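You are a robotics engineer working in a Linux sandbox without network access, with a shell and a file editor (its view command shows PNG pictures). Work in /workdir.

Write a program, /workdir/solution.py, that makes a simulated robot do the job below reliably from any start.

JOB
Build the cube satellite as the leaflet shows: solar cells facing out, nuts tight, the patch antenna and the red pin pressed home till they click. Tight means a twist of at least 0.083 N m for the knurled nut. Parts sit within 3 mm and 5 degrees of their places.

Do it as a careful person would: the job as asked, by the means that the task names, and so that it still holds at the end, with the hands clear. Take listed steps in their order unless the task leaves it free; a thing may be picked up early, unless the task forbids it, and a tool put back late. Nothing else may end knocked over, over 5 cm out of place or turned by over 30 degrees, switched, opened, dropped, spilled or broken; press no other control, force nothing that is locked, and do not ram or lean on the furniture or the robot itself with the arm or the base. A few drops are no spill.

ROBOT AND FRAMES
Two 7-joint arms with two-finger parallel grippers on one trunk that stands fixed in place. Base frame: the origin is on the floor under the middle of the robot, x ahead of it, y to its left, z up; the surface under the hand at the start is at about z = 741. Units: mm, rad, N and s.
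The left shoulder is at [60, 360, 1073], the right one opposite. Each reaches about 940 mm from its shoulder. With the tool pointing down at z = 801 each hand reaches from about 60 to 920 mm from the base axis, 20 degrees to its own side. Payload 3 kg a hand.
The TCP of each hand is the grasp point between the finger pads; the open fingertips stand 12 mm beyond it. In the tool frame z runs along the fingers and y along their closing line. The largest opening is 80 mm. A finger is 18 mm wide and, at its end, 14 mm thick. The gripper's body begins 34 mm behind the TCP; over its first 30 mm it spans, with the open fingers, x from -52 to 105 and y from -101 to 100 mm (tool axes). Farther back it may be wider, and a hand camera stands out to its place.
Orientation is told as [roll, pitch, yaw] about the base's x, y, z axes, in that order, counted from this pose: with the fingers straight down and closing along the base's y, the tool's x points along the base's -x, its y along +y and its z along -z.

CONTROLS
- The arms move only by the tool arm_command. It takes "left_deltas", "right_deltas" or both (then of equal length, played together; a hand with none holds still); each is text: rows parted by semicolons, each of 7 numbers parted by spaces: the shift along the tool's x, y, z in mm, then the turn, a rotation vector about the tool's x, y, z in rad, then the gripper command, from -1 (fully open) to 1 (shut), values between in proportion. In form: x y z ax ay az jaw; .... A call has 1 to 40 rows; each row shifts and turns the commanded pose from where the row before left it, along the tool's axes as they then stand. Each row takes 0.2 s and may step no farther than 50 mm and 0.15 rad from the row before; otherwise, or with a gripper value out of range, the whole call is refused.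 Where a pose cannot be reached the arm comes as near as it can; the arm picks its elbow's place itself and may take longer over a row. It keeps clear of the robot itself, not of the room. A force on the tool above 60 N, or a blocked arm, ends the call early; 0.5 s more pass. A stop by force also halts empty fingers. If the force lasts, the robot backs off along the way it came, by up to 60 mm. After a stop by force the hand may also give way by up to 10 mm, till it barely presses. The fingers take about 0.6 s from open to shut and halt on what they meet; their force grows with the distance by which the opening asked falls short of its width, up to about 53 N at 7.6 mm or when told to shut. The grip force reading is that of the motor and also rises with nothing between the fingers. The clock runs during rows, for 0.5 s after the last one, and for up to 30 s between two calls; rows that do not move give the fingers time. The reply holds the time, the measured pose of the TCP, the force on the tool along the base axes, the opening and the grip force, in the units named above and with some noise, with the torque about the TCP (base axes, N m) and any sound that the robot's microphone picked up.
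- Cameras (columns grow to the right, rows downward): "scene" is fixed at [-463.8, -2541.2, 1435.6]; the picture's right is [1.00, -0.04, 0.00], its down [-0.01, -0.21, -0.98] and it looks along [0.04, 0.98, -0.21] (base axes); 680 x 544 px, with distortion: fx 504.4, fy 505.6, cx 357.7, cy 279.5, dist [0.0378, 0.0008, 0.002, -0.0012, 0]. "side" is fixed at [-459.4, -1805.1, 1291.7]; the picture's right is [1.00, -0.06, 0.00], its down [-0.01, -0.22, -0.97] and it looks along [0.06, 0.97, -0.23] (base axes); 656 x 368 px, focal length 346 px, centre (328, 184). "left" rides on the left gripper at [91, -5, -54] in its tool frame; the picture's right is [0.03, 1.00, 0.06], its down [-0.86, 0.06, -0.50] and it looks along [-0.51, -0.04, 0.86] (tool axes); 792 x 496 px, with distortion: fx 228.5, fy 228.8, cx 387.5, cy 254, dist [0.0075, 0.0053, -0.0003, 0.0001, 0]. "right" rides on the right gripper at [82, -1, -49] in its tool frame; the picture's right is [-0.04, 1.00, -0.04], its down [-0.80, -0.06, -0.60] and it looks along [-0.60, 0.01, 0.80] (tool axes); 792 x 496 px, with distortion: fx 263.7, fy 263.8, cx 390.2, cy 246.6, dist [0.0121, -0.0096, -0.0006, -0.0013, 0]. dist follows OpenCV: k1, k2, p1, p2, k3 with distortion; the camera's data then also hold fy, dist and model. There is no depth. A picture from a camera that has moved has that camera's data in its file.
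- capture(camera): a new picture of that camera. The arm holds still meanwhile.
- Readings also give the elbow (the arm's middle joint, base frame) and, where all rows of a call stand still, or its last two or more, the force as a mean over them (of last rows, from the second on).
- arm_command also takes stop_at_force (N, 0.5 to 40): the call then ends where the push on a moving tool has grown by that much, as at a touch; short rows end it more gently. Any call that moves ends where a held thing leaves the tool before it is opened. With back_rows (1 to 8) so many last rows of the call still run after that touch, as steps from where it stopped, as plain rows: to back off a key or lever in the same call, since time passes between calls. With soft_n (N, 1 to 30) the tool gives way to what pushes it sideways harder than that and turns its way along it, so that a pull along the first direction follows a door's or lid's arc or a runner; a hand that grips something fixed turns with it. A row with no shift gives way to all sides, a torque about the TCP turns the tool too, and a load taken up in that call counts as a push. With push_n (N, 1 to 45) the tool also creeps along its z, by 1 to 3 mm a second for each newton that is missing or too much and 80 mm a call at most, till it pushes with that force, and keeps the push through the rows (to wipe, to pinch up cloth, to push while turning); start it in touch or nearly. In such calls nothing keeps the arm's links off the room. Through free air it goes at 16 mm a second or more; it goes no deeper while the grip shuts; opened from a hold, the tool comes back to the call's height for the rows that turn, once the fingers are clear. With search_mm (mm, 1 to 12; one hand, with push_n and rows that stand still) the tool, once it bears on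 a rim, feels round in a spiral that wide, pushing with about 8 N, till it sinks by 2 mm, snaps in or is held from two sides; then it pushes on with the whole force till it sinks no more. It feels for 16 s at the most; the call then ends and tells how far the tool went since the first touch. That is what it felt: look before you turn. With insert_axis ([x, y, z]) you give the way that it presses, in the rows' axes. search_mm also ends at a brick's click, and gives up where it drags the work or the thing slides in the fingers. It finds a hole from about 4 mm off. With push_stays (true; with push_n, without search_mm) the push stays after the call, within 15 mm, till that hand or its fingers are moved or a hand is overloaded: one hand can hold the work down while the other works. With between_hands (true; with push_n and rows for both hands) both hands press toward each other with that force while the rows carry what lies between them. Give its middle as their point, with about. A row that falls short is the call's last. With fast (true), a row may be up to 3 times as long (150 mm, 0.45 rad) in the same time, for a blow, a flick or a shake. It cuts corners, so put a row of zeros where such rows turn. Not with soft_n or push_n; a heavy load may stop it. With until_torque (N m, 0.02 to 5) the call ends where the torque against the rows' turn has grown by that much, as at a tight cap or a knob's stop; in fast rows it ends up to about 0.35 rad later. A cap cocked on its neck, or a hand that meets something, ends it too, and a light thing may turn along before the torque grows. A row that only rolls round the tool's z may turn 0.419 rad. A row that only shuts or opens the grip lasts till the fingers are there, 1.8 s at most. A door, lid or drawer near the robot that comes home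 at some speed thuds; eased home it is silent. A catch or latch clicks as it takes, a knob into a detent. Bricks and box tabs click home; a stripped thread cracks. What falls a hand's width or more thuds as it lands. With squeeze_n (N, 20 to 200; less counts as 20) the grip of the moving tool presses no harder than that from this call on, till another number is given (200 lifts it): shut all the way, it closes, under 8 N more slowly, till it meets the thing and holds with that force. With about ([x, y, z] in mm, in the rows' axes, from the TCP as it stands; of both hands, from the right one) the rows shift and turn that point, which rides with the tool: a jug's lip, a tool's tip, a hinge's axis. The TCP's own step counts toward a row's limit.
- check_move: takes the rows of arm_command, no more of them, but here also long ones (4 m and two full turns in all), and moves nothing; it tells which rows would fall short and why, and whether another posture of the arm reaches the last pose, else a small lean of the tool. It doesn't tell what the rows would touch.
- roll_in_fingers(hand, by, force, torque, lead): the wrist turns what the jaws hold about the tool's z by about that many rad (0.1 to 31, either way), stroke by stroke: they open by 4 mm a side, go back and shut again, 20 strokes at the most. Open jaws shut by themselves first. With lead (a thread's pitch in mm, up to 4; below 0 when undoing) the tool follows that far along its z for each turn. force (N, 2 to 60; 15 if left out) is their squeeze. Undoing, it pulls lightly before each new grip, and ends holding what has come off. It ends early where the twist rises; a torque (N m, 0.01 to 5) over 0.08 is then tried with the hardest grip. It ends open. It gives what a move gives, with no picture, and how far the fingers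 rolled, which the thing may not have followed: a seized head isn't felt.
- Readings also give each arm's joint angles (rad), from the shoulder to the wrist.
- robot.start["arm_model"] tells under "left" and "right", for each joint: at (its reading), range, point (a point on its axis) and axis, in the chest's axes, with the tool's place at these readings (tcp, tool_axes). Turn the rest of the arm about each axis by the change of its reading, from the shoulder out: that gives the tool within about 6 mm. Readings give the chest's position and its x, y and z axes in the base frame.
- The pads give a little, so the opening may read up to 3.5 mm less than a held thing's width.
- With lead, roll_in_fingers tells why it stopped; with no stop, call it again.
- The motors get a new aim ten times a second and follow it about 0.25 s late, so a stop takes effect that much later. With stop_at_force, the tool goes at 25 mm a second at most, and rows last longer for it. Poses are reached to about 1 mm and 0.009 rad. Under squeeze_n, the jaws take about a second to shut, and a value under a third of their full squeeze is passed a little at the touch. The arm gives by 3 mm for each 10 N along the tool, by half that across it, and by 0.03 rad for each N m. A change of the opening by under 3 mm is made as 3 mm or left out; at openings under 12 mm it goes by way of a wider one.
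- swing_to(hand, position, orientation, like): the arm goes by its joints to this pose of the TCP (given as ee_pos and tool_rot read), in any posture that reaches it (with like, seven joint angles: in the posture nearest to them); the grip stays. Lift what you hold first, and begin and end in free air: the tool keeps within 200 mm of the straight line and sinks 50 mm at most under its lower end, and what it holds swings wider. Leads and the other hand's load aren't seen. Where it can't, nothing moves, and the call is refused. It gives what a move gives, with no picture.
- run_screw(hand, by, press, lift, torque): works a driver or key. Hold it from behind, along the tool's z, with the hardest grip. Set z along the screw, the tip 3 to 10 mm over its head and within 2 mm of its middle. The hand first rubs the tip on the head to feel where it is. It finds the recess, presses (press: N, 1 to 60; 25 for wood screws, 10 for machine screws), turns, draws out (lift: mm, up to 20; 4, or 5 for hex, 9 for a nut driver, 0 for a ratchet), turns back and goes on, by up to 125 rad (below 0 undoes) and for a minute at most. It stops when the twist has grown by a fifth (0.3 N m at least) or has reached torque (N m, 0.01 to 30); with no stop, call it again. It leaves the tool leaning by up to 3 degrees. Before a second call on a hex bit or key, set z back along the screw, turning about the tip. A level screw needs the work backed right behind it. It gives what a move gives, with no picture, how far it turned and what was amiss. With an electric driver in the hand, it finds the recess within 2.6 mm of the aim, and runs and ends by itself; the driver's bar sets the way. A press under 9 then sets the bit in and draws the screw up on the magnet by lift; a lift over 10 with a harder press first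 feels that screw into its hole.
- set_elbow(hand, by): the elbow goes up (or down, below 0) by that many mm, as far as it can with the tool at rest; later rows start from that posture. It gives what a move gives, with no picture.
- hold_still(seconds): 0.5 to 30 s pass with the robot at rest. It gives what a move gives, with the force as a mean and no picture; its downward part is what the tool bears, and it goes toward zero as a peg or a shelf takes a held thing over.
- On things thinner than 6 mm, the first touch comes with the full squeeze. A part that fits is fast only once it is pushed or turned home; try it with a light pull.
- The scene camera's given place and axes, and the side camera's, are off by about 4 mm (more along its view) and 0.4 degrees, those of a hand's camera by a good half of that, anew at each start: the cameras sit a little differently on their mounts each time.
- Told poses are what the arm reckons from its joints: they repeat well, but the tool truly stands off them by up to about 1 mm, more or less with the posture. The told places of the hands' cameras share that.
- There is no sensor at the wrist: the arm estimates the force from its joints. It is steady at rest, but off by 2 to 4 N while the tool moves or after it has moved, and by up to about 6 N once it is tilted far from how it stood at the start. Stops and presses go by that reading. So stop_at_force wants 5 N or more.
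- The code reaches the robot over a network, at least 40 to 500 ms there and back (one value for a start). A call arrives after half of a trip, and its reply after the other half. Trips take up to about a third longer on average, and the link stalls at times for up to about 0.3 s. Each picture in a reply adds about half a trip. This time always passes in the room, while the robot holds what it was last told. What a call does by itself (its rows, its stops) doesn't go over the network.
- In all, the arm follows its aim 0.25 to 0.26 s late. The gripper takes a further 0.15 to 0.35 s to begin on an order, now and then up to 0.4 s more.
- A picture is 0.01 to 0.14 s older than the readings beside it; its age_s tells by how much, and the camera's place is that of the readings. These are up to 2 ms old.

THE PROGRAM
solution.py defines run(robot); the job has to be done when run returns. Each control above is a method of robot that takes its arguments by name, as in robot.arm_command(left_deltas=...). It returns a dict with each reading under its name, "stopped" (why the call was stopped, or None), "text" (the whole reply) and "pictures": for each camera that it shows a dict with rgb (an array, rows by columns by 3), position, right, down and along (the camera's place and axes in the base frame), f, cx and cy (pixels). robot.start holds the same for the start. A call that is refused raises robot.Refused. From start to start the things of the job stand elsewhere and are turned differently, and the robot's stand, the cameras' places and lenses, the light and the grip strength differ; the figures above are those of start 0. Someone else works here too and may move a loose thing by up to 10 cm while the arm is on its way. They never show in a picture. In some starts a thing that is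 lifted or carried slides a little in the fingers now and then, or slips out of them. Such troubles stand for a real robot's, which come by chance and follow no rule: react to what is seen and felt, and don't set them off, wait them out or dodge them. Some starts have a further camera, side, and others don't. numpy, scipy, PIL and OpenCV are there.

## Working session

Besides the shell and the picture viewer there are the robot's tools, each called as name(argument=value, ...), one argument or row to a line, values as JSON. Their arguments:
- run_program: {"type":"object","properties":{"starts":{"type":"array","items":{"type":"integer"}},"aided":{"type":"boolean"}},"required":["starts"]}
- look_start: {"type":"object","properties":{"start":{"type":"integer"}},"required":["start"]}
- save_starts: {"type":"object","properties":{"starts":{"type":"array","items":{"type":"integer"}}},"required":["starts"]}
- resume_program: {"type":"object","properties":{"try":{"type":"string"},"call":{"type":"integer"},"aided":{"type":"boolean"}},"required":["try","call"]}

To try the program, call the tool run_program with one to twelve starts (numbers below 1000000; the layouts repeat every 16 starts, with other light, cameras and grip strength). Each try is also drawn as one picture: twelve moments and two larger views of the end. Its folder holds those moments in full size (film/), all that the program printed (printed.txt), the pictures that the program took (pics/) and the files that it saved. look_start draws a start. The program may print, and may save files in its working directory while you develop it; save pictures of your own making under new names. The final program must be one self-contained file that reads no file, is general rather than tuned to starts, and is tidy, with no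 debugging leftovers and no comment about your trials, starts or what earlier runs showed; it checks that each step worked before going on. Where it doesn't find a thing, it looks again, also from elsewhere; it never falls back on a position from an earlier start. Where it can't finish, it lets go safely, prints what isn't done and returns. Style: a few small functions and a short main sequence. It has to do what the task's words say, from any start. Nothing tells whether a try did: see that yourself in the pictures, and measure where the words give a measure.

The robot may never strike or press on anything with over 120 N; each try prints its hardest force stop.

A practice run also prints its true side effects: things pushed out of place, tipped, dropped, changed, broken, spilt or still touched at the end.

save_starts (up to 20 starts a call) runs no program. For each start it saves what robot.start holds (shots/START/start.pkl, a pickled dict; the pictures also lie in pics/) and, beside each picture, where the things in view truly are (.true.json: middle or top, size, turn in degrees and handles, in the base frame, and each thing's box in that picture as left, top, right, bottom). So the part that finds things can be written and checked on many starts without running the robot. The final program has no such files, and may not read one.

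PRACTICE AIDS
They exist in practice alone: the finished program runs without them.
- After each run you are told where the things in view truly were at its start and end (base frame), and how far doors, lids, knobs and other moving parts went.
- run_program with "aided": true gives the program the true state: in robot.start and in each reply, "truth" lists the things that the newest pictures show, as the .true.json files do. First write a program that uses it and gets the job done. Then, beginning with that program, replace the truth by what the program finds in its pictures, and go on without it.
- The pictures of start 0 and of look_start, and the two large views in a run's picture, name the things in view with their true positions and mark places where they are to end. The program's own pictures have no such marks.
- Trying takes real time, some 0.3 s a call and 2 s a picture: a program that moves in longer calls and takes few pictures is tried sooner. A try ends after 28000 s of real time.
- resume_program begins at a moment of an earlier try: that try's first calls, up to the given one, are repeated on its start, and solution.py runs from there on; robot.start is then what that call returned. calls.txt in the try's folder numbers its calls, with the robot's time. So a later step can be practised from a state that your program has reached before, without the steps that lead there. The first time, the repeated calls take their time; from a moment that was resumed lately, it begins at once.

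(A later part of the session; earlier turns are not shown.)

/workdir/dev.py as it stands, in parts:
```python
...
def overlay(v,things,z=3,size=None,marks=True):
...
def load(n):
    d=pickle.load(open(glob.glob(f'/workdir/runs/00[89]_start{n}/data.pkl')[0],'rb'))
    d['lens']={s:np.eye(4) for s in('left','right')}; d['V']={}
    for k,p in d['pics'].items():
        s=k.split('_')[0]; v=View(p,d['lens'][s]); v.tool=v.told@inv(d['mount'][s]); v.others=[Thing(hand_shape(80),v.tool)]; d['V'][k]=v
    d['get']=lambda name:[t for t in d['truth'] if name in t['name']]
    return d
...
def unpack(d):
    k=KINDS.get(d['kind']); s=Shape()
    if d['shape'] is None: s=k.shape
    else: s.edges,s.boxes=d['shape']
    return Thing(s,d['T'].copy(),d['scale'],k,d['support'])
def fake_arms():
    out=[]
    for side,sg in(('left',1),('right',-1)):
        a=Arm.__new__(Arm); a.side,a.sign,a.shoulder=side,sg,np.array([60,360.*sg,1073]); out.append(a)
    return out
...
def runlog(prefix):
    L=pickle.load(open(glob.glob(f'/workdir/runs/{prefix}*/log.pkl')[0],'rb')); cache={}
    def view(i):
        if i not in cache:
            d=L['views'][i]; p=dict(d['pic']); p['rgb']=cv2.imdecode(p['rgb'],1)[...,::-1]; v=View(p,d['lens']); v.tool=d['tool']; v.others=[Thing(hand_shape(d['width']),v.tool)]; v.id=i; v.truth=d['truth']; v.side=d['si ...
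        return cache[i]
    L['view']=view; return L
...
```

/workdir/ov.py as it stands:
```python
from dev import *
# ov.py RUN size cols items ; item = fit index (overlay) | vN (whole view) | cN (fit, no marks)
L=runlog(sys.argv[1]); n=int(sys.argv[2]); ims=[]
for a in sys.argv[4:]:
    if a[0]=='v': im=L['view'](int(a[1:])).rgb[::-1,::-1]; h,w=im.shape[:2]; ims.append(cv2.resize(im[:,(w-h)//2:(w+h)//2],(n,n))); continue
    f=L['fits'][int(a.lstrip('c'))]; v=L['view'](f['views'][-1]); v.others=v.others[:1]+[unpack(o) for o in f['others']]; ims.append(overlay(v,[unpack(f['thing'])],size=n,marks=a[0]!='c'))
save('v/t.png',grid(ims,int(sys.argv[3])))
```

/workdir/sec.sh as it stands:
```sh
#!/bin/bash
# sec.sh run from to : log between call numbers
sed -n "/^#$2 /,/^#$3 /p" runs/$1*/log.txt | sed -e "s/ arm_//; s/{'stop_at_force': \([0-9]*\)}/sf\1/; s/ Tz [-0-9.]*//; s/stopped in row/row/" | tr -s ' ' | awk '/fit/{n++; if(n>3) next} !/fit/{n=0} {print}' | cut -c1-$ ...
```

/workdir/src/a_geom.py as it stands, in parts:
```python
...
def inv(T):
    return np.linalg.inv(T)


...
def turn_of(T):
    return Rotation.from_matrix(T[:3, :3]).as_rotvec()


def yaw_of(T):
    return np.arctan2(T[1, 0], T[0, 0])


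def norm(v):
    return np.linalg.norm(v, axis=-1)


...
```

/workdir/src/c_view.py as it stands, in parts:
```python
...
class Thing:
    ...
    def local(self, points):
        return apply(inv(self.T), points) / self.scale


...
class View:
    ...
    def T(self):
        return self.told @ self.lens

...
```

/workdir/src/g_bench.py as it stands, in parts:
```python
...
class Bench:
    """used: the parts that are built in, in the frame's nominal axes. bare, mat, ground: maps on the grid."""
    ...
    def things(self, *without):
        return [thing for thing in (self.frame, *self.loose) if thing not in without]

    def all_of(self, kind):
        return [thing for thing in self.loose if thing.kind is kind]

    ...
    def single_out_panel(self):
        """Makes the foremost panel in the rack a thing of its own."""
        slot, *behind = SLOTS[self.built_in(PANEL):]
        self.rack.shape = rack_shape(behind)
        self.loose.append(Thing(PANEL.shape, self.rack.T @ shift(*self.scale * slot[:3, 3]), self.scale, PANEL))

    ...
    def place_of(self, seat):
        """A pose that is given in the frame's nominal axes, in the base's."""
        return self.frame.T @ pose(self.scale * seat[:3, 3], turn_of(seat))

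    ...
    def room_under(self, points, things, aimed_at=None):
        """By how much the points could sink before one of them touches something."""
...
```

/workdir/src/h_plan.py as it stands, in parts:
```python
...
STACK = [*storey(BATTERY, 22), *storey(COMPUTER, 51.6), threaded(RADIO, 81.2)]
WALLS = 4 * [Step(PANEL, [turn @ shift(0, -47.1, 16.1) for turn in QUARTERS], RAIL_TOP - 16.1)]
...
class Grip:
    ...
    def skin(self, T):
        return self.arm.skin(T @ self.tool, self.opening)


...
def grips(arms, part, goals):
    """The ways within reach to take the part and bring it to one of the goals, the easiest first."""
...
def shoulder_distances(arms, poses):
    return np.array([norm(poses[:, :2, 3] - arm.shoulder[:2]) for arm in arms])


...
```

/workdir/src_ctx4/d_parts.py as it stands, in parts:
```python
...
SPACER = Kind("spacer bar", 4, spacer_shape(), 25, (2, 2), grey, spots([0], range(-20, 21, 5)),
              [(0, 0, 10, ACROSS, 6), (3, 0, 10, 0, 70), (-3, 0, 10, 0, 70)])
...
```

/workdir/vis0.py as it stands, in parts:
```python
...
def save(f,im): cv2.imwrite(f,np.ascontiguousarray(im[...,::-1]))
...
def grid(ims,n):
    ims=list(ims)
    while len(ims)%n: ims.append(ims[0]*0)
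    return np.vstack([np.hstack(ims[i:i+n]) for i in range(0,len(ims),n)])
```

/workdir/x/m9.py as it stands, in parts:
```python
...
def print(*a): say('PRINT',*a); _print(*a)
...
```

View /workdir/v/t.png

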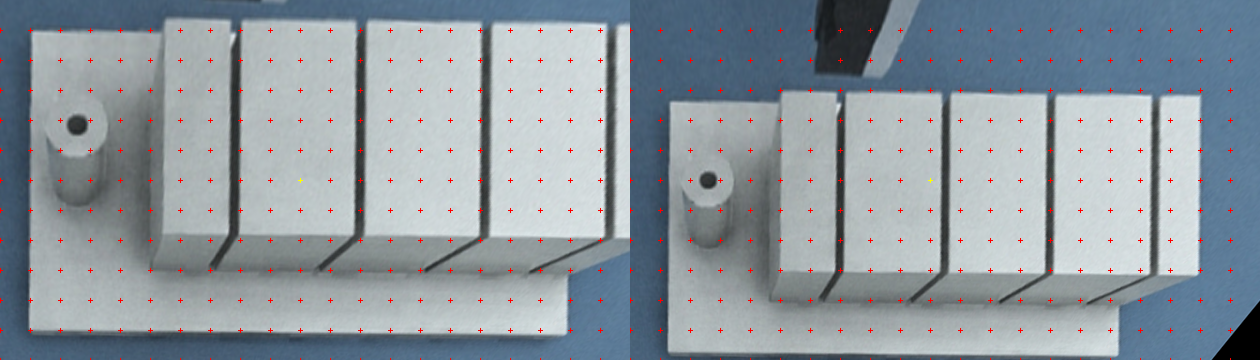

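```bash
cd /workdir && export OMP_NUM_THREADS=1; ./sec.sh 026_start33 45 56 150; echo; ./sec.sh 026_start33 163 178 150; echo ; grep "STATE\|PRINT\|follow rack\|mount" runs/026_start35/log.txt | tr -s ' ' | cut -c1-130 | tail -42; python3 ov.py 026_start33 420 3 v43 59 11
```

```text
#45 r [756.4 28.3 820.9] F [0.2 0.3 2.9] w 46.9 0.0 
#46 view 18 right
 fit 8 follow rack [18] sup 0.69 at [829.22 33.31 749.91] -86.0 moved [-0.07 0.36 0.28] [-0. -0. 0.18]
 fit 9 follow rack [18] sup 0.69 at [829.26 33.4 749.9 ] -85.9 moved [-0.16 0.41 0.28] [-0. -0. 0.25]
#47 r [755.3 28.8 800.4] F [ 0.5 -0.4 2.2] w 25.0 0.1 
#48 r sf10 [755.4 28.5 775.2] F [-0.3 -1.4 2.7] w 25.0 0.0 
#49 r {'squeeze_n': 200} [755.4 28.5 775.4] F [ 0.4 -1.3 2.9] w 17.5 36.4 
#50 r [738. -3.8 774.9] F [0. 0.8 3.5] w 17.2 35.5 
#51 r [738. -3.8 774.9] F [-0.1 1. 3.4] w 25.2 0.1 
#52 r [737.1 -3.7 824.6] F [1. 1.9 1.2] w 25.2 0.1 
#53 r [737.1 -3.6 824.6] F [1.1 1.9 1.2] w 80.1 0.2 
#54 view 19 right
 fit 10 follow rack [19] sup 0.29 at [771.46 62.99 749.65] -26.4 moved [0.87 1.53 0.02] [-0. 0. -0.22]
 fit 11 follow rack [19] sup 0.42 at [771.71 63.55 749.65] -26.1 moved [0.85 2.15 0.02] [-0. 0. 0.07]
#55 r [ 767.9 -406.6 913.9] F [1.1 0. 0.7] w 80.1 0.1 
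#56 view 20 right

#163 view 42 left
 fit 57 mount radio board [42] sup 0.25 at [618.47 118.84 829.11] -172.1 moved [ 0.54 -0.56 -0.55] [ 0.01 -0.02 0.01]
 true satellite frame [619.0, 117.0, 812.0] -172.0 0 [749.0, 875.0]
 true radio board [619.0, 118.0, 836.0] -172.0 10 [818.0, 854.0]
=== STATE step6 call 163 t 365.9 344.4 real 341
#164 l [755.7 41.2 908.1] F [0.1 0.2 0.5] w 80.1 0.1 
#165 view 43 left
 fit 58 follow rack [43] sup 0.28 at [772.42 62.16 749.64] -27.9 moved [ 1.25 -0.94 -0.01] [ 0. -0. -1.76]
 fit 59 follow rack [43] sup 0.37 at [770.25 63.01 749.64] -26.2 moved [-1.08 -1.12 -0.01] [ 0. 0. -0.05]
PRINT Looking again, as the rack is not where it was expected
#166 l [705.3 404.3 993. ] F [-1.9 -0.9 -0.1] w 80.1 0.1 
#167 view 44 left
#168 l [ 700.4 123.1 1014.3] F [-2.5 0.5 -1.2] w 80.1 0.0 
#169 view 45 left
#170 l [ 420.8 480.7 1081. ] F [-0.1 -0.8 0. ] w 80.1 0.1 
#171 r [ 689.2 -295.8 983.2] F [0.6 1.4 0.2] w 79.9 0.0 
#172 view 46 right
#173 r [ 682.7 -15. 1004. ] F [-0.1 0.8 0.5] w 79.9 0.0 
#174 view 47 right
#175 r [ 419. -479.8 1078.4] F [1.6 1.9 1.4] w 79.9 0.1 
#176 l [765.2 36.6 909.2] F [-0.2 -0.8 -0.5] w 80.1 0.2 
#177 view 48 left
 fit 60 follow rack [48] sup 0.87 at [784.16 54.02 749.6 ] -39.2 moved [-0.38 0.34 -0.05] [ 0. 0. -0.08]
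 fit 61 follow rack [48] sup 0.87 at [784.16 54.02 749.6 ] -39.2 moved [-0.39 0.34 -0.05] [ 0. 0. -0.08]
 fit 62 next_panel solar panel [48] sup 0.35 at [764. 31.06 754.13] -39.2 moved [ 0.39 -0.01 -0. ] [ 0.6 0. -0.01]
#178 l [765. 27.2 890.7] F [ 0.4 0.5 -0.2] w 32.0 0.0 

 fit 13 follow rack [28] sup 0.77 at [763.35 -72.26 747.21] -101.0 moved [-0.08 1.39 0.06] [-0. -0. 0.36]
 fit 14 follow rack [29] sup 0.75 at [ 741.89 -105.87 747.21] -124.9 moved [-0.04 -0.17 -0.02] [0. 0. 0.39]
 fit 15 follow rack [29] sup 0.76 at [ 741.88 -105.86 747.21] -124.9 moved [-0.05 -0.18 -0.02] [0. 0. 0.4]
=== STATE arranged call 94 t 289.5 265.5 real 330
 fit 25 mount battery board [34] sup 0.73 at [650.01 79.11 768.09] -90.5 moved [ 0.44 0.42 -0.31] [-0. -0.02 0.13]
=== STATE step0 call 108 t 293.8 316.1 real 352
 fit 31 mount spacer bar [37] sup 0.65 at [650.38 111.98 770.67] -91.1 moved [-0.21 0.22 0.93] [-0.02 -0.02 -0.14]
=== STATE step1 call 122 t 345.7 321.1 real 375
 fit 37 mount spacer bar [40] sup 0.57 at [653.31 47.77 768.91] -90.7 moved [ 0.29 0.27 -0.81] [-0.03 0.02 0.45]
=== STATE step2 call 135 t 369.4 321.1 real 397
 fit 43 mount computer board [43] sup 0.74 at [649.56 79.83 796.71] -90.3 moved [-0.06 -0.49 0.14] [ 0.09 -0.03 0.38]
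=== STATE step3 call 149 t 375.8 399.6 real 421
 fit 49 mount spacer bar [46] sup 0.71 at [650.23 111.64 798.96] -91.2 moved [0.06 0.29 0.98] [-0.06 0.01 -0.26]
=== STATE step4 call 163 t 430.2 406.1 real 445
PRINT Looking again, as there is no way to bring the spacer bar to a better place
 fit 55 mount spacer bar [53] sup 0.70 at [653.02 47.94 798.85] -91.5 moved [-0.02 -0.17 0.59] [ 0.01 0.03 -0.63]
=== STATE step5 call 186 t 500.5 477.8 real 518
 fit 61 mount radio board [56] sup 0.86 at [650.29 78.8 825.67] -90.6 moved [0.21 0.29 0.53] [ 0.03 -0.01 -0.12]
=== STATE step6 call 200 t 507.0 529.4 real 545
 fit 62 follow rack [57] sup 0.90 at [ 741.75 -105.93 747.21] -124.9 moved [-0.88 0.51 -0.07] [0. 0. 0.97]
 fit 63 follow rack [57] sup 0.90 at [ 741.76 -105.92 747.21] -124.9 moved [-0.89 0.51 -0.07] [0. 0. 0.97]
 fit 73 mount solar panel [59] sup 0.78 at [603.15 79.73 763.01] -90.6 moved [-0.05 -2.27 0.43] [ 0.09 -0.01 0.09]
=== STATE step7 call 214 t 507.0 557.3 real 579
 fit 74 follow rack [60] sup 0.93 at [ 741.18 -105.39 747.18] -125.0 moved [-0.11 -0.78 -0.02] [-0. 0. -0.06]
 fit 75 follow rack [60] sup 0.93 at [ 741.16 -105.37 747.18] -125.0 moved [-0.11 -0.81 -0.03] [-0. 0. -0.07]
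 fit 85 mount solar panel [62] sup 0.77 at [649.55 32.74 762.48] -0.0 moved [-0.01 -1.43 0.03] [0.03 0. 0.7 ]
=== STATE step8 call 228 t 507.0 589.1 real 611
 fit 86 follow rack [63] sup 0.91 at [ 740.96 -105.6 747.08] -124.9 moved [ 0.3 -0.03 -0.1 ] [ 0. -0. 0.07]
 fit 87 follow rack [63] sup 0.90 at [ 740.97 -105.61 747.09] -124.9 moved [ 0.3 -0.02 -0.09] [0. 0. 0.07]
 fit 97 mount solar panel [65] sup 0.71 at [651.4 125.71 762.35] 179.9 moved [-0.01 -1.92 -0.16] [ 0.16 -0. 0.52]
=== STATE step9 call 242 t 507.0 621.2 real 649
 fit 98 follow rack [66] sup 0.92 at [ 740.87 -105.73 746.92] -124.8 moved [ 0.16 -0. -0.17] [-0. 0. 0.11]
 fit 99 follow rack [66] sup 0.92 at [ 740.87 -105.73 746.92] -124.8 moved [ 0.16 -0. -0.17] [-0. 0. 0.11]
PRINT Looking again, as there is no solar panel to be taken
 fit 106 follow rack [71] sup 0.92 at [ 741.19 -104.94 747.2 ] 55.2 moved [ 1.81 0.03 -0.11] [-0. 0. 0.94]
 fit 107 follow rack [71] sup 0.92 at [ 741.19 -104.94 747.2 ] 55.2 moved [ 1.81 0.03 -0.11] [-0. 0. 0.94]
 fit 117 mount solar panel [73] sup 0.60 at [697.09 78.6 762.63] 89.5 moved [ 0.01 -0.91 0.1 ] [ 0.05 -0. 0.53]
=== STATE step10 call 269 t 710.2 685.7 real 723
PRINT Looking again, as the arm did not get to its goal
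PRINT Looking again, as the arm did not get to its goal
PRINT Looking again, as the arm did not get to its goal
PRINT @ grip.tool)
```

View /workdir/v/t.png

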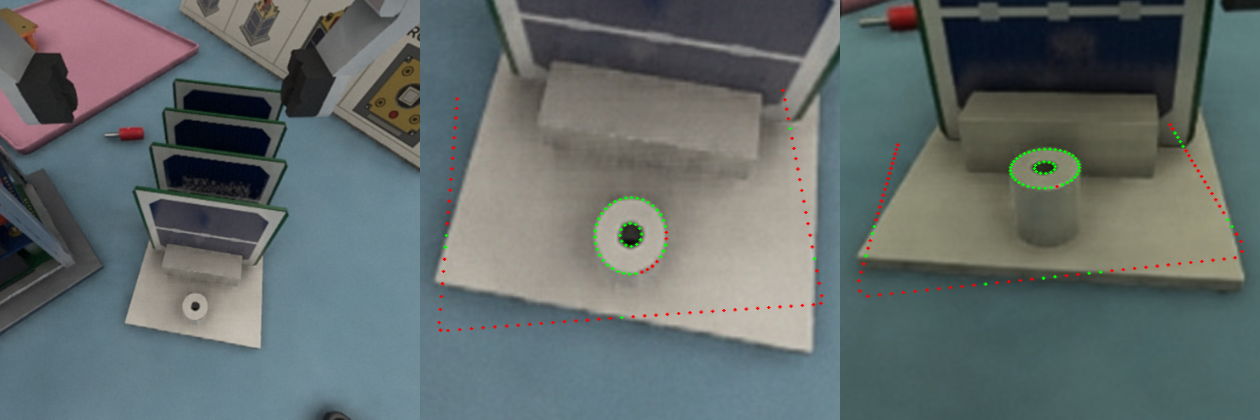

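```bash
cd /workdir && export OMP_NUM_THREADS=1; cat >> dev.py <<'EOF'
def state(run,label):
    import zlib
    for call,z in pickle.load(open(glob.glob(f'/workdir/runs/{run}*/states.pkl')[0],'rb')).items():
        s=pickle.loads(zlib.decompress(z))
        if s['label']==label:
            B=Bench(); B.frame=unpack(s['frame']); B.__dict__.update(s['rest']); B.loose=[unpack(t) for t in s['loose']]; B.used=[unpack(t) for t in s['used']]; return B
def why(B,A,st,p,n=10):
    goals=[B.place_of(seat) for seat in st.seats if all(norm((seat-q.T)[:3,3])>1 for q in B.used)]
    print(p.kind.name,p.T[:3,3].round(),round(np.degrees(yaw_of(p.T))),shoulder_distances(A,p.T[None]).T.round(),'frame',B.frame.T[:2,3].round(),shoulder_distances(A,np.array(goals[:1])).T.round())
    for g in grips(A,p,goals)[:n]:
        print('  ',g.arm.side,round(g.width),g.tool[:3,2].round(2),round(g.cost,1),min((round(float(B.room_under(g.skin(p.T),[t] if t else [])),1),t.kind.name[:4] if t else '') for t in B.things()+[None]),round(float(B.room_under(g.skin(g.goal),B.things(p))),1))
EOF
cat > w5.py <<'EOF'
from dev import *
A=fake_arms()
B=state('026_start35','step4'); why(B,A,STACK[5],B.all_of(SPACER)[0])
for r in('026_start35','026_start33'):
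    B=state(r,'step9'); B.single_out_panel(); why(B,A,WALLS[0],B.loose[-1])
EOF
python3 w5.py; grep -h "next_panel" runs/026*/log.txt runs/013*/log.txt | awk '{k=$6; if(k!=p){if(p)print m; m=0}; p=k; if($8>m)m=$8} END{print m}' | tr '\n' ' '
```

```text
spacer bar [1052.   36.  751.] 89 [[1043. 1068.]] frame [649.  80.] [[670. 720.]]
solar panel [ 798. -146.  752.] -125 [[895. 769.]] frame [651.  79.] [[696. 772.]]
solar panel [830. 109. 754.] -39 [[809. 901.]] frame [620. 118.] [[650. 775.]]
0.42 0.80 0.42 0.86 0.82 0.86 0.87 0.84 0.84 0.84 0.81 0.89 0.89 0.90 0.90 0.08 0.80 0.75 0.78 0.87 
```

```bash
cd /workdir && export OMP_NUM_THREADS=1; cat > w6.py <<'EOF'
from dev import *
ims=[]
for r in('026_start33','026_start34','026_start35'):
    L=runlog(r); best={}
    for i,f in enumerate(L['fits']):
        if f['who']=='next_panel':
            k=f['views'][0]
            if k not in best: rk=L['fits'][i-1]['thing']
            if k not in best or f['thing']['support']>best[k][0]['thing']['support']: best[k]=f,rk
    for k,(f,rk) in best.items():
        t=unpack(f['thing']); v=L['view'](k); e=inv(rk['T'])@t.T
        tr=[x for x in v.truth if 'solar' in x['name'] and norm(np.array(x['centre'][:2])-t.T[:2,3])<15]
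        print(r,k,'%.2f'%t.support,(e[:3,3]/t.scale).round(1),np.degrees(turn_of(e)).round(1),t.local(tr[0]['centre']).round(1) if tr else '')
        if len(ims)<4 or (len(ims)<6 and r.endswith('35')): ims.append(overlay(v,[t],size=400))
save('v/t.png',grid(ims,3))
EOF
python3 w6.py
```

```text
026_start33 48 0.42 [  2.3 -30.9   4.6] [ 1.5 -0.  -0. ] [-1.9  0.9 46.5]
026_start33 51 0.80 [0.1 4.3 4.6] [ 1.6 -0.  -0. ] [-0.1  0.4 46.7]
026_start33 54 0.42 [ 1.5 39.1  4.6] [-0.1  0.  -0. ] [-0.9 -1.4 46.8]
026_start33 57 0.86 [ 0.1 73.3  4.6] [1.4 0.  0.1] [-0.1  0.5 46.8]
026_start33 62 0.82 [ 0.2 73.3  4.6] [1.3 0.  0.1] [-0.4  0.9 46.8]
026_start33 67 0.86 [ 0.2 73.3  4.6] [1.6 0.  0.1] [-0.2  0.7 46.5]
026_start33 72 0.87 [ 0.2 73.3  4.5] [1.7 0.  0.1] [-0.3  0.6 46.6]
026_start34 41 0.84 [  0.3 -31.    4.7] [ 0.9 -0.  -0. ] [ 0.4  0.6 47.7]
026_start34 44 0.84 [0.3 4.2 4.7] [ 0.9 -0.  -0. ] [ 1.3  1.3 47.7]
026_start34 47 0.84 [ 0.1 39.2  4.6] [ 1. -0. -0.] [ 1.3  1.2 47.7]
026_start34 50 0.81 [ 0.2 73.2  4.6] [ 0.5 -0.   0. ] [ 1.1  1.  47.8]
026_start35 57 0.89 [ -0.2 -31.1   4.7] [ 1.1 -0.  -0. ] [-1.1 -0.4 47.2]
026_start35 60 0.89 [-0.1  4.1  4.7] [0.9 0.  0. ] [-0.3  0.  47.2]
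026_start35 63 0.90 [-0.1 38.9  4.7] [1. 0. 0.] [-0.4 -0.3 47.3]
026_start35 66 0.90 [-0.1 73.3  4.6] [0.9 0.  0. ] [-0.3 -0.3 47.5]
026_start35 71 0.08 [ 1.1 73.   4.6] [-1.6 -0.   0. ] 
```

View /workdir/v/t.png

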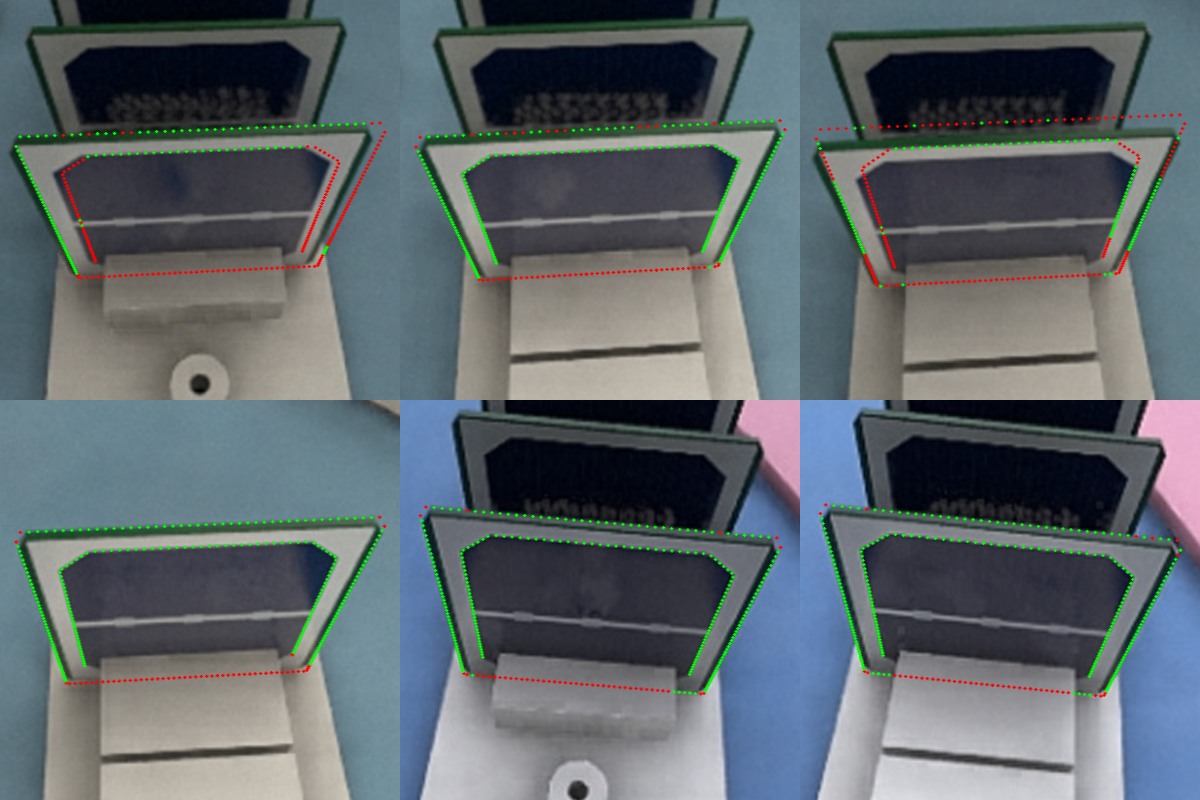

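```bash
cd /workdir && wc -l src/* && cat src/a_geom.py src/b_shape.py src/c_view.py
```

```text
   70 src/a_geom.py
  100 src/b_shape.py
  168 src/c_view.py
  168 src/d_parts.py
  137 src/e_arm.py
  103 src/f_find.py
  132 src/g_bench.py
  264 src/h_plan.py
  262 src/i_job.py
 1404 total
"""Builds the cube satellite with two arms, guided by the hand cameras."""
import re
from contextlib import contextmanager
from dataclasses import dataclass, field, replace
from functools import cached_property, lru_cache
from itertools import product

import cv2
import numpy as np
from scipy import ndimage
from scipy.spatial.transform import Rotation

X, Y, Z = np.eye(3)


class Trouble(Exception):
    """A step that did not work out."""


# ---------------------------------------------------------------- poses (4 x 4, mm)

def pose(position=(0, 0, 0), turn=(0, 0, 0)):
    T = np.eye(4)
    T[:3, :3], T[:3, 3] = cv2.Rodrigues(np.array(turn, float))[0], position
    return T


def shift(x=0.0, y=0.0, z=0.0):
    return pose((x, y, z))


def spin(angle, axis=Z):
    return pose(turn=angle * np.asarray(axis, float))


def inv(T):
    return np.linalg.inv(T)


def apply(T, points):
    return np.asarray(points, float) @ T[:3, :3].T + T[:3, 3]


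def turn_of(T):
    return Rotation.from_matrix(T[:3, :3]).as_rotvec()


def yaw_of(T):
    return np.arctan2(T[1, 0], T[0, 0])


def norm(v):
    return np.linalg.norm(v, axis=-1)


def unit(v):
    return v / np.maximum(norm(v), 1e-9)[..., None]


def wrap(angle, period=2 * np.pi):
    return (angle + period / 2) % period - period / 2


def between(start, goal, number):
    way, turn = (goal - start)[:3, 3], turn_of(goal @ inv(start))
    return np.array([pose(start[:3, 3] + t * way, t * turn) @ shift(*-start[:3, 3]) @ start
                     for t in np.linspace(0, 1, number)])


DOWN = spin(np.pi, Y)


# ---------------------------------------------------------------- shapes as edges and solid boxes

class Shape:
    """Edge samples (point, tangent, side seen from, outline radius) and boxes that hide things."""

    def __init__(self, pitch=2.5):
        self.pitch, self.edges, self.boxes = pitch, np.zeros((0, 10)), np.zeros((0, 2, 3))

    def add(self, points, tangent, side, radius=0.0):
        columns = [np.broadcast_to(c, points.shape) for c in (points, tangent, side)]
        self.edges = np.vstack([self.edges, np.hstack(columns + [np.full((len(points), 1), radius)])])
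        return self

    def line(self, a, b, side=0.0, radius=0.0):
        a, b = np.array(a, float), np.array(b, float)
        n = max(1, round(norm(b - a) / self.pitch))
        return self.add(a + np.outer((np.arange(n) + 0.5) / n, b - a), unit(b - a), side, radius)

    def ring(self, x, y, z, r, side=0):
        """A level circle: all of it, or only its near (side 1) or far (side -1) half as seen."""
        angle = np.linspace(0, 2 * np.pi, max(12, 2 * round(np.pi * r / self.pitch)), endpoint=False)
        out = np.outer(np.cos(angle), X) + np.outer(np.sin(angle), Y)
        return self.add([x, y, z] + r * out, np.cross(Z, out), side * out)

    def rect(self, xs, ys, z, side=0):
        for sign, x, y in zip((-1, 1), sorted(xs), sorted(ys)):
            self.line((x, ys[0], z), (x, ys[1], z), side * sign * X)
            self.line((xs[0], y, z), (xs[1], y, z), side * sign * Y)
        return self

    def solid(self, xs, ys, zs):
        self.boxes = np.concatenate([self.boxes, [np.sort([xs, ys, zs]).T]])
        return self

    def box(self, xs, ys, zs, plain=False):
        """A plain box has no visible edge between its top and its sides."""
        for x in xs:
            for y in ys:
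                self.line((x, y, zs[0]), (x, y, zs[1]))
        return self.rect(xs, ys, zs[1], -plain).rect(xs, ys, zs[0], 1).solid(xs, ys, zs)

    def barrel(self, x, y, r, zs):
        for side in (-r, r):
            self.line((x, y, zs[0]), (x, y, zs[1]), radius=side)
        return self.solid((x - 0.7 * r, x + 0.7 * r), (y - 0.7 * r, y + 0.7 * r), zs)

    def drum(self, x, y, r, zs, plain=False):
        return self.ring(x, y, zs[1], r, -plain).ring(x, y, zs[0], r, 1).barrel(x, y, r, zs)

    def join(self, other, T=np.eye(4), edges=True):
        """Takes in another shape; its boxes stay along the axes."""
        if edges:
            e = other.edges
            turned = (e[:, 3:9].reshape(-1, 2, 3) @ T[:3, :3].T).reshape(-1, 6)
            self.edges = np.vstack([self.edges, np.hstack([apply(T, e[:, :3]), turned, e[:, 9:]])])
        middles, halves = apply(T, other.boxes.mean(1)), np.ptp(other.boxes, axis=1) @ T[:3, :3].T ** 2 / 2
        self.boxes = np.concatenate([self.boxes, np.stack([middles - halves, middles + halves], 1)])
        return self

    @property
    def corners(self):
        return self.boxes[:, np.indices((2, 2, 2)).reshape(3, -1).T, [0, 1, 2]].reshape(-1, 3)

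    @cached_property
    def radius(self):
        return norm(self.corners[:, :2]).max()

    def hides(self, points, eye):
        """Which points lie behind a box, as seen from the eye (all in the shape's own axes)."""
        with np.errstate(divide="ignore", invalid="ignore"):
            t = (self.boxes[None] + [[0.15], [-0.15]] - points[:, None, None]) / (eye - points)[:, None, None]
        enter, leave = t.min(2).max(2), t.max(2).min(2)
        return ((enter < leave) & (leave > 0) & (enter < 1)).any(1)


def hand_shape(opening):
    """The hand in tool axes, a little oversize."""
    hand = Shape().solid((-34, 31), (-104, 104), (-125, -35))
    for side in (-1, 1):
        inner = side * (opening / 2 - 1.5)
        hand.solid((-11, 11), (inner, inner + side * 19), (-12, 13))
        hand.solid((-13, 13), (inner + side * 2, inner + side * 31), (-40, -8))
    return hand


def lattice(xs, ys, zs):
    return np.stack(np.meshgrid(xs, ys, zs), -1).reshape(-1, 3).astype(float)


@lru_cache
def hand_skin(opening):
    """Points on the fingers, the hand, its camera and the wrist, in tool axes."""
    finger = lattice(np.linspace(-9, 9, 6), np.linspace(0, 1, 7), np.linspace(-32, 12, 12))
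    finger[:, 1] = opening / 2 + finger[:, 1] * (14 + 0.45 * np.maximum(-4 - finger[:, 2], 0))
    across, middle = np.linspace(-101, 101, 52), range(-32, 33, 4)
    return np.vstack([finger, finger * [1, -1, 1], lattice(middle, across, [-34]), lattice(range(36, 113, 4), middle, [-34]),
                      lattice([-32, 32], across, range(-106, -34, 8)), lattice(range(-53, -32, 4), middle, [-45]),
                      lattice([-53], middle, range(-101, -45, 8)), lattice([-60, 60], range(-48, 49, 8), range(-250, -100, 12))])


# ---------------------------------------------------------------- pictures and edge fitting

@dataclass(eq=False)
class Thing:
    shape: Shape
    T: np.ndarray
    scale: float = 1.0
    kind: object = None
    support: float = 0.0

    def at(self, points):
        return apply(self.T, self.scale * np.asarray(points, float))

    def local(self, points):
        return apply(inv(self.T), points) / self.scale


def grain_of(image):
    """Edge strength (up to 1) times the cosine and sine of twice the direction across the edge."""
    gx, gy = (cv2.Sobel(image, -1, *d) / 8 / (0.5 + image.mean(2, keepdims=True) / 200) for d in ((1, 0), (0, 1)))
    grain = np.dstack([(gx * gx - gy * gy).sum(2), 2 * (gx * gy).sum(2)])
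    size = np.maximum(norm(grain), 1e-6)[..., None]
    return cv2.GaussianBlur(grain / size * size ** 0.5 / (size ** 0.5 + 12), (0, 0), 0.7)


class View:
    """One picture of a hand camera. `lens` holds the correction of the camera's told place."""

    def __init__(self, picture, lens, others=()):
        self.rgb, self.lens, self.others = picture["rgb"], lens, list(others)
        self.image = cv2.GaussianBlur(self.rgb.astype(np.float32), (0, 0), 0.7)
        self.told = shift(*picture["position"])
        axes = np.array([picture["right"], picture["down"], picture["along"]]).T
        self.told[:3, :3] = Rotation.from_matrix(axes).as_matrix()
        self.focal = np.array([picture["f"], picture.get("fy", picture["f"])])
        self.centre = np.array([picture["cx"], picture["cy"]])
        self.dist = np.array(picture.get("dist", np.zeros(5)), float)

    @property
    def T(self):
        return self.told @ self.lens

    def pixels(self, points, T=None):
        c = apply(inv(self.T if T is None else T), points)
        x, y = (np.clip(c[..., i] / np.maximum(c[..., 2], 1e-3), -2.6, 2.6) for i in (0, 1))
        k1, k2, p1, p2, k3 = self.dist
        r2 = x * x + y * y
        gain = 1 + r2 * (k1 + r2 * (k2 + r2 * k3))
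        uv = np.stack([x * gain + 2 * p1 * x * y + p2 * (r2 + 2 * x * x),
                       y * gain + p1 * (r2 + 2 * y * y) + 2 * p2 * x * y], -1) * self.focal + self.centre
        folded = (1 + r2 * (3 * k1 + r2 * (5 * k2 + 7 * r2 * k3)) < 0.3) | (r2 > 6.7)
        return np.where(folded[..., None], -1e3, uv)

    def rays(self, uv):
        flat = cv2.undistortPoints(np.reshape((uv - self.centre) / self.focal, (-1, 1, 2)), np.eye(3), self.dist)
        return unit(np.c_[flat[:, 0], np.ones(len(flat))] @ self.T[:3, :3].T)

    def sees(self, points, others=()):
        uv = self.pixels(points)
        seen = ((uv > 4) & (uv < np.array(self.rgb.shape[1::-1]) - 5)).all(-1)
        for thing in [*self.others, *others]:
            seen[seen] = ~thing.shape.hides(thing.local(points[seen]), thing.local(self.T[:3, 3]))
        return seen

    def sample(self, uv, image=None):
        uv = uv.astype(np.float32)
        return cv2.remap(self.image if image is None else image, uv[..., 0], uv[..., 1], cv2.INTER_LINEAR,
                         borderMode=cv2.BORDER_REPLICATE)

    def outline(self, thing, others=()):
        """The thing's visible edge points (own axes), with their pixels and normals in the picture."""
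        e = thing.shape.edges
        sight = thing.local(self.T[:3, 3]) - e[:, :3]
        points = e[:, :3] + e[:, 9:] * unit(np.cross(e[:, 3:6], sight))
        keep = (e[:, 6:9] * sight).sum(1) >= 0
        keep[keep] = self.sees(thing.at(points[keep]), [thing, *others])
        points = points[keep]
        uv = self.pixels(thing.at(points))
        along = self.pixels(thing.at(points + e[keep, 3:6])) - uv
        keep = norm(along) > 0.15
        return points[keep], uv[keep], unit(along[keep])[:, ::-1] * [1, -1]

    @cached_property
    def grain(self):
        return grain_of(self.image)

    @cached_property
    def clear(self):
        """1 where the hand and its load are not in the way."""
        uv = np.dstack(np.meshgrid(*(np.arange(1.5, size, 4) for size in self.rgb.shape[1::-1])))
        seen = self.sees(self.T[:3, 3] + 300 * self.rays(uv)).reshape(uv.shape[:2])
        return cv2.resize(ndimage.binary_erosion(seen).astype(np.float32), self.rgb.shape[1::-1])

    def match(self, uv, normal):
        """How well edges with these normals lie at these pixels: a mean over the last axis but one."""
        twice = np.stack([normal[..., 0] ** 2 - normal[..., 1] ** 2, 2 * normal[..., 0] * normal[..., 1]], -1)
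        return (self.sample(uv, self.grain) * twice).sum(-1).mean(-1)

    def edges_moved(self, uv, normal, reach):
        """Offset (px) and weight along each normal, for the best shift of the whole outline."""
        moves = np.mgrid[-reach:reach + 1, -reach:reach + 1].reshape(2, -1).T
        some = slice(None, None, 1 + len(uv) // 300)
        score = self.match(uv[some] + moves[:, None], normal[some]) / (1 + (norm(moves) / reach / 3) ** 2)
        return normal @ moves[score.argmax()], np.full(len(uv), 4 * max(score.max(), 0) ** 2)

    def edges_near(self, uv, normal, reach):
        """Offset (px) and weight of the clearest colour step along each normal."""
        steps = np.arange(-reach - 1.0, reach + 1.01, 0.5)
        line = uv[:, None] + steps[:, None] * normal[:, None]
        aside = normal[:, None, ::-1] * [1, -1]
        colour = sum(self.sample(line + k * aside) for k in (-1, 0, 1)) / 3
        slope = norm(colour[:, 2:] - colour[:, :-2]) / (0.5 + colour.mean((1, 2))[:, None] / 200)
        before, here, after = slope[:, :-2], slope[:, 1:-1], slope[:, 2:]
        peak = (here >= before) & (here > after)
        offset = steps[2:-2] + 0.25 * (after - before) / np.maximum(2 * here - before - after, 1e-6)
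        worth = peak * here ** 2 / (here ** 2 + 10 ** 2)
        best = np.arange(len(uv)), (worth * np.sqrt(here) / (1 + (1.5 * offset / reach) ** 2)).argmax(1)
        return np.where(peak[best], offset[best], 0), worth[best]


FLAT, STANDING = (5, 5, 0.3, 1e-4, 1e-4, 0.3, 1e-5), (3, 3, 0.5, 1e-4, 1e-4, 0.05, 1e-5)
NEAR = (3, 3, 2, 2, 1.5, 1.5)
FAR, WIDE = (12, 5, *NEAR), (24, 8, 4, *NEAR)


def fit(thing, views, spread=FLAT, reaches=FAR, others=(), axes=np.eye(3), lens_spread=(1e-6, 1e-6)):
    """A copy of the thing, moved till its edges lie on those in the pictures, with the share that does as support.

    spread: how far it may stray from its given pose (shift and turn in these axes, scale).
    reaches: how far edges are looked for in each round (px). lens_spread: the same as spread, for the camera's place.
    """
    lens = views[0].lens
    given, given_lens = thing, lens.copy()
    sigma = np.r_[spread, np.repeat(lens_spread, 3)]
    state = np.zeros(13)
    for reach in reaches:
        H, g, agree = np.diag(sigma ** -2.0), -state / sigma ** 2, [np.zeros(5)]
        for view in views:
            points, uv, normal = view.outline(thing, others)
            if len(points) < 3:
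                continue
            offset, worth = (view.edges_moved if reach > 4 else view.edges_near)(uv, normal, reach)
            J = edge_jacobian(view, thing, thing.at(points), normal)
            J[:, :6] = J[:, :6] @ np.kron(np.eye(2), axes)
            weight = worth / (1 + (reach <= 4) * (offset / (0.3 * reach)) ** 2) ** 2 / (0.4 + len(points) / 100)
            H += J.T @ (J * weight[:, None])
            g += J.T @ (weight * offset)
            agree.append(worth * (abs(offset) < 0.8))
        state += np.linalg.solve(H, g)
        T = pose(given.T[:3, 3] + axes @ state[:3], axes @ state[3:6]) @ shift(*-given.T[:3, 3]) @ given.T
        thing = replace(given, T=T, scale=given.scale * (1 + state[6]), support=np.concatenate(agree).mean())
        lens[:] = given_lens @ pose(state[7:10], state[10:])
    return thing


def best_of(things):
    return max(things, key=lambda thing: thing.support)


def edge_jacobian(view, thing, points, normal):
    """How far edge points move along their normals per change of the thing's pose and scale, and of the lens."""
    uv = view.pixels(points)
    grad = np.stack([((view.pixels(points + 0.05 * axis) - uv) * normal).sum(1) / 0.05 for axis in (X, Y, Z)], 1)
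    arm, R = points - thing.T[:3, 3], view.T[:3, :3]
    return np.c_[grad, np.cross(arm, grad), (arm * grad).sum(1),
                 -grad @ R, -np.cross(points - view.T[:3, 3], grad) @ R]
```

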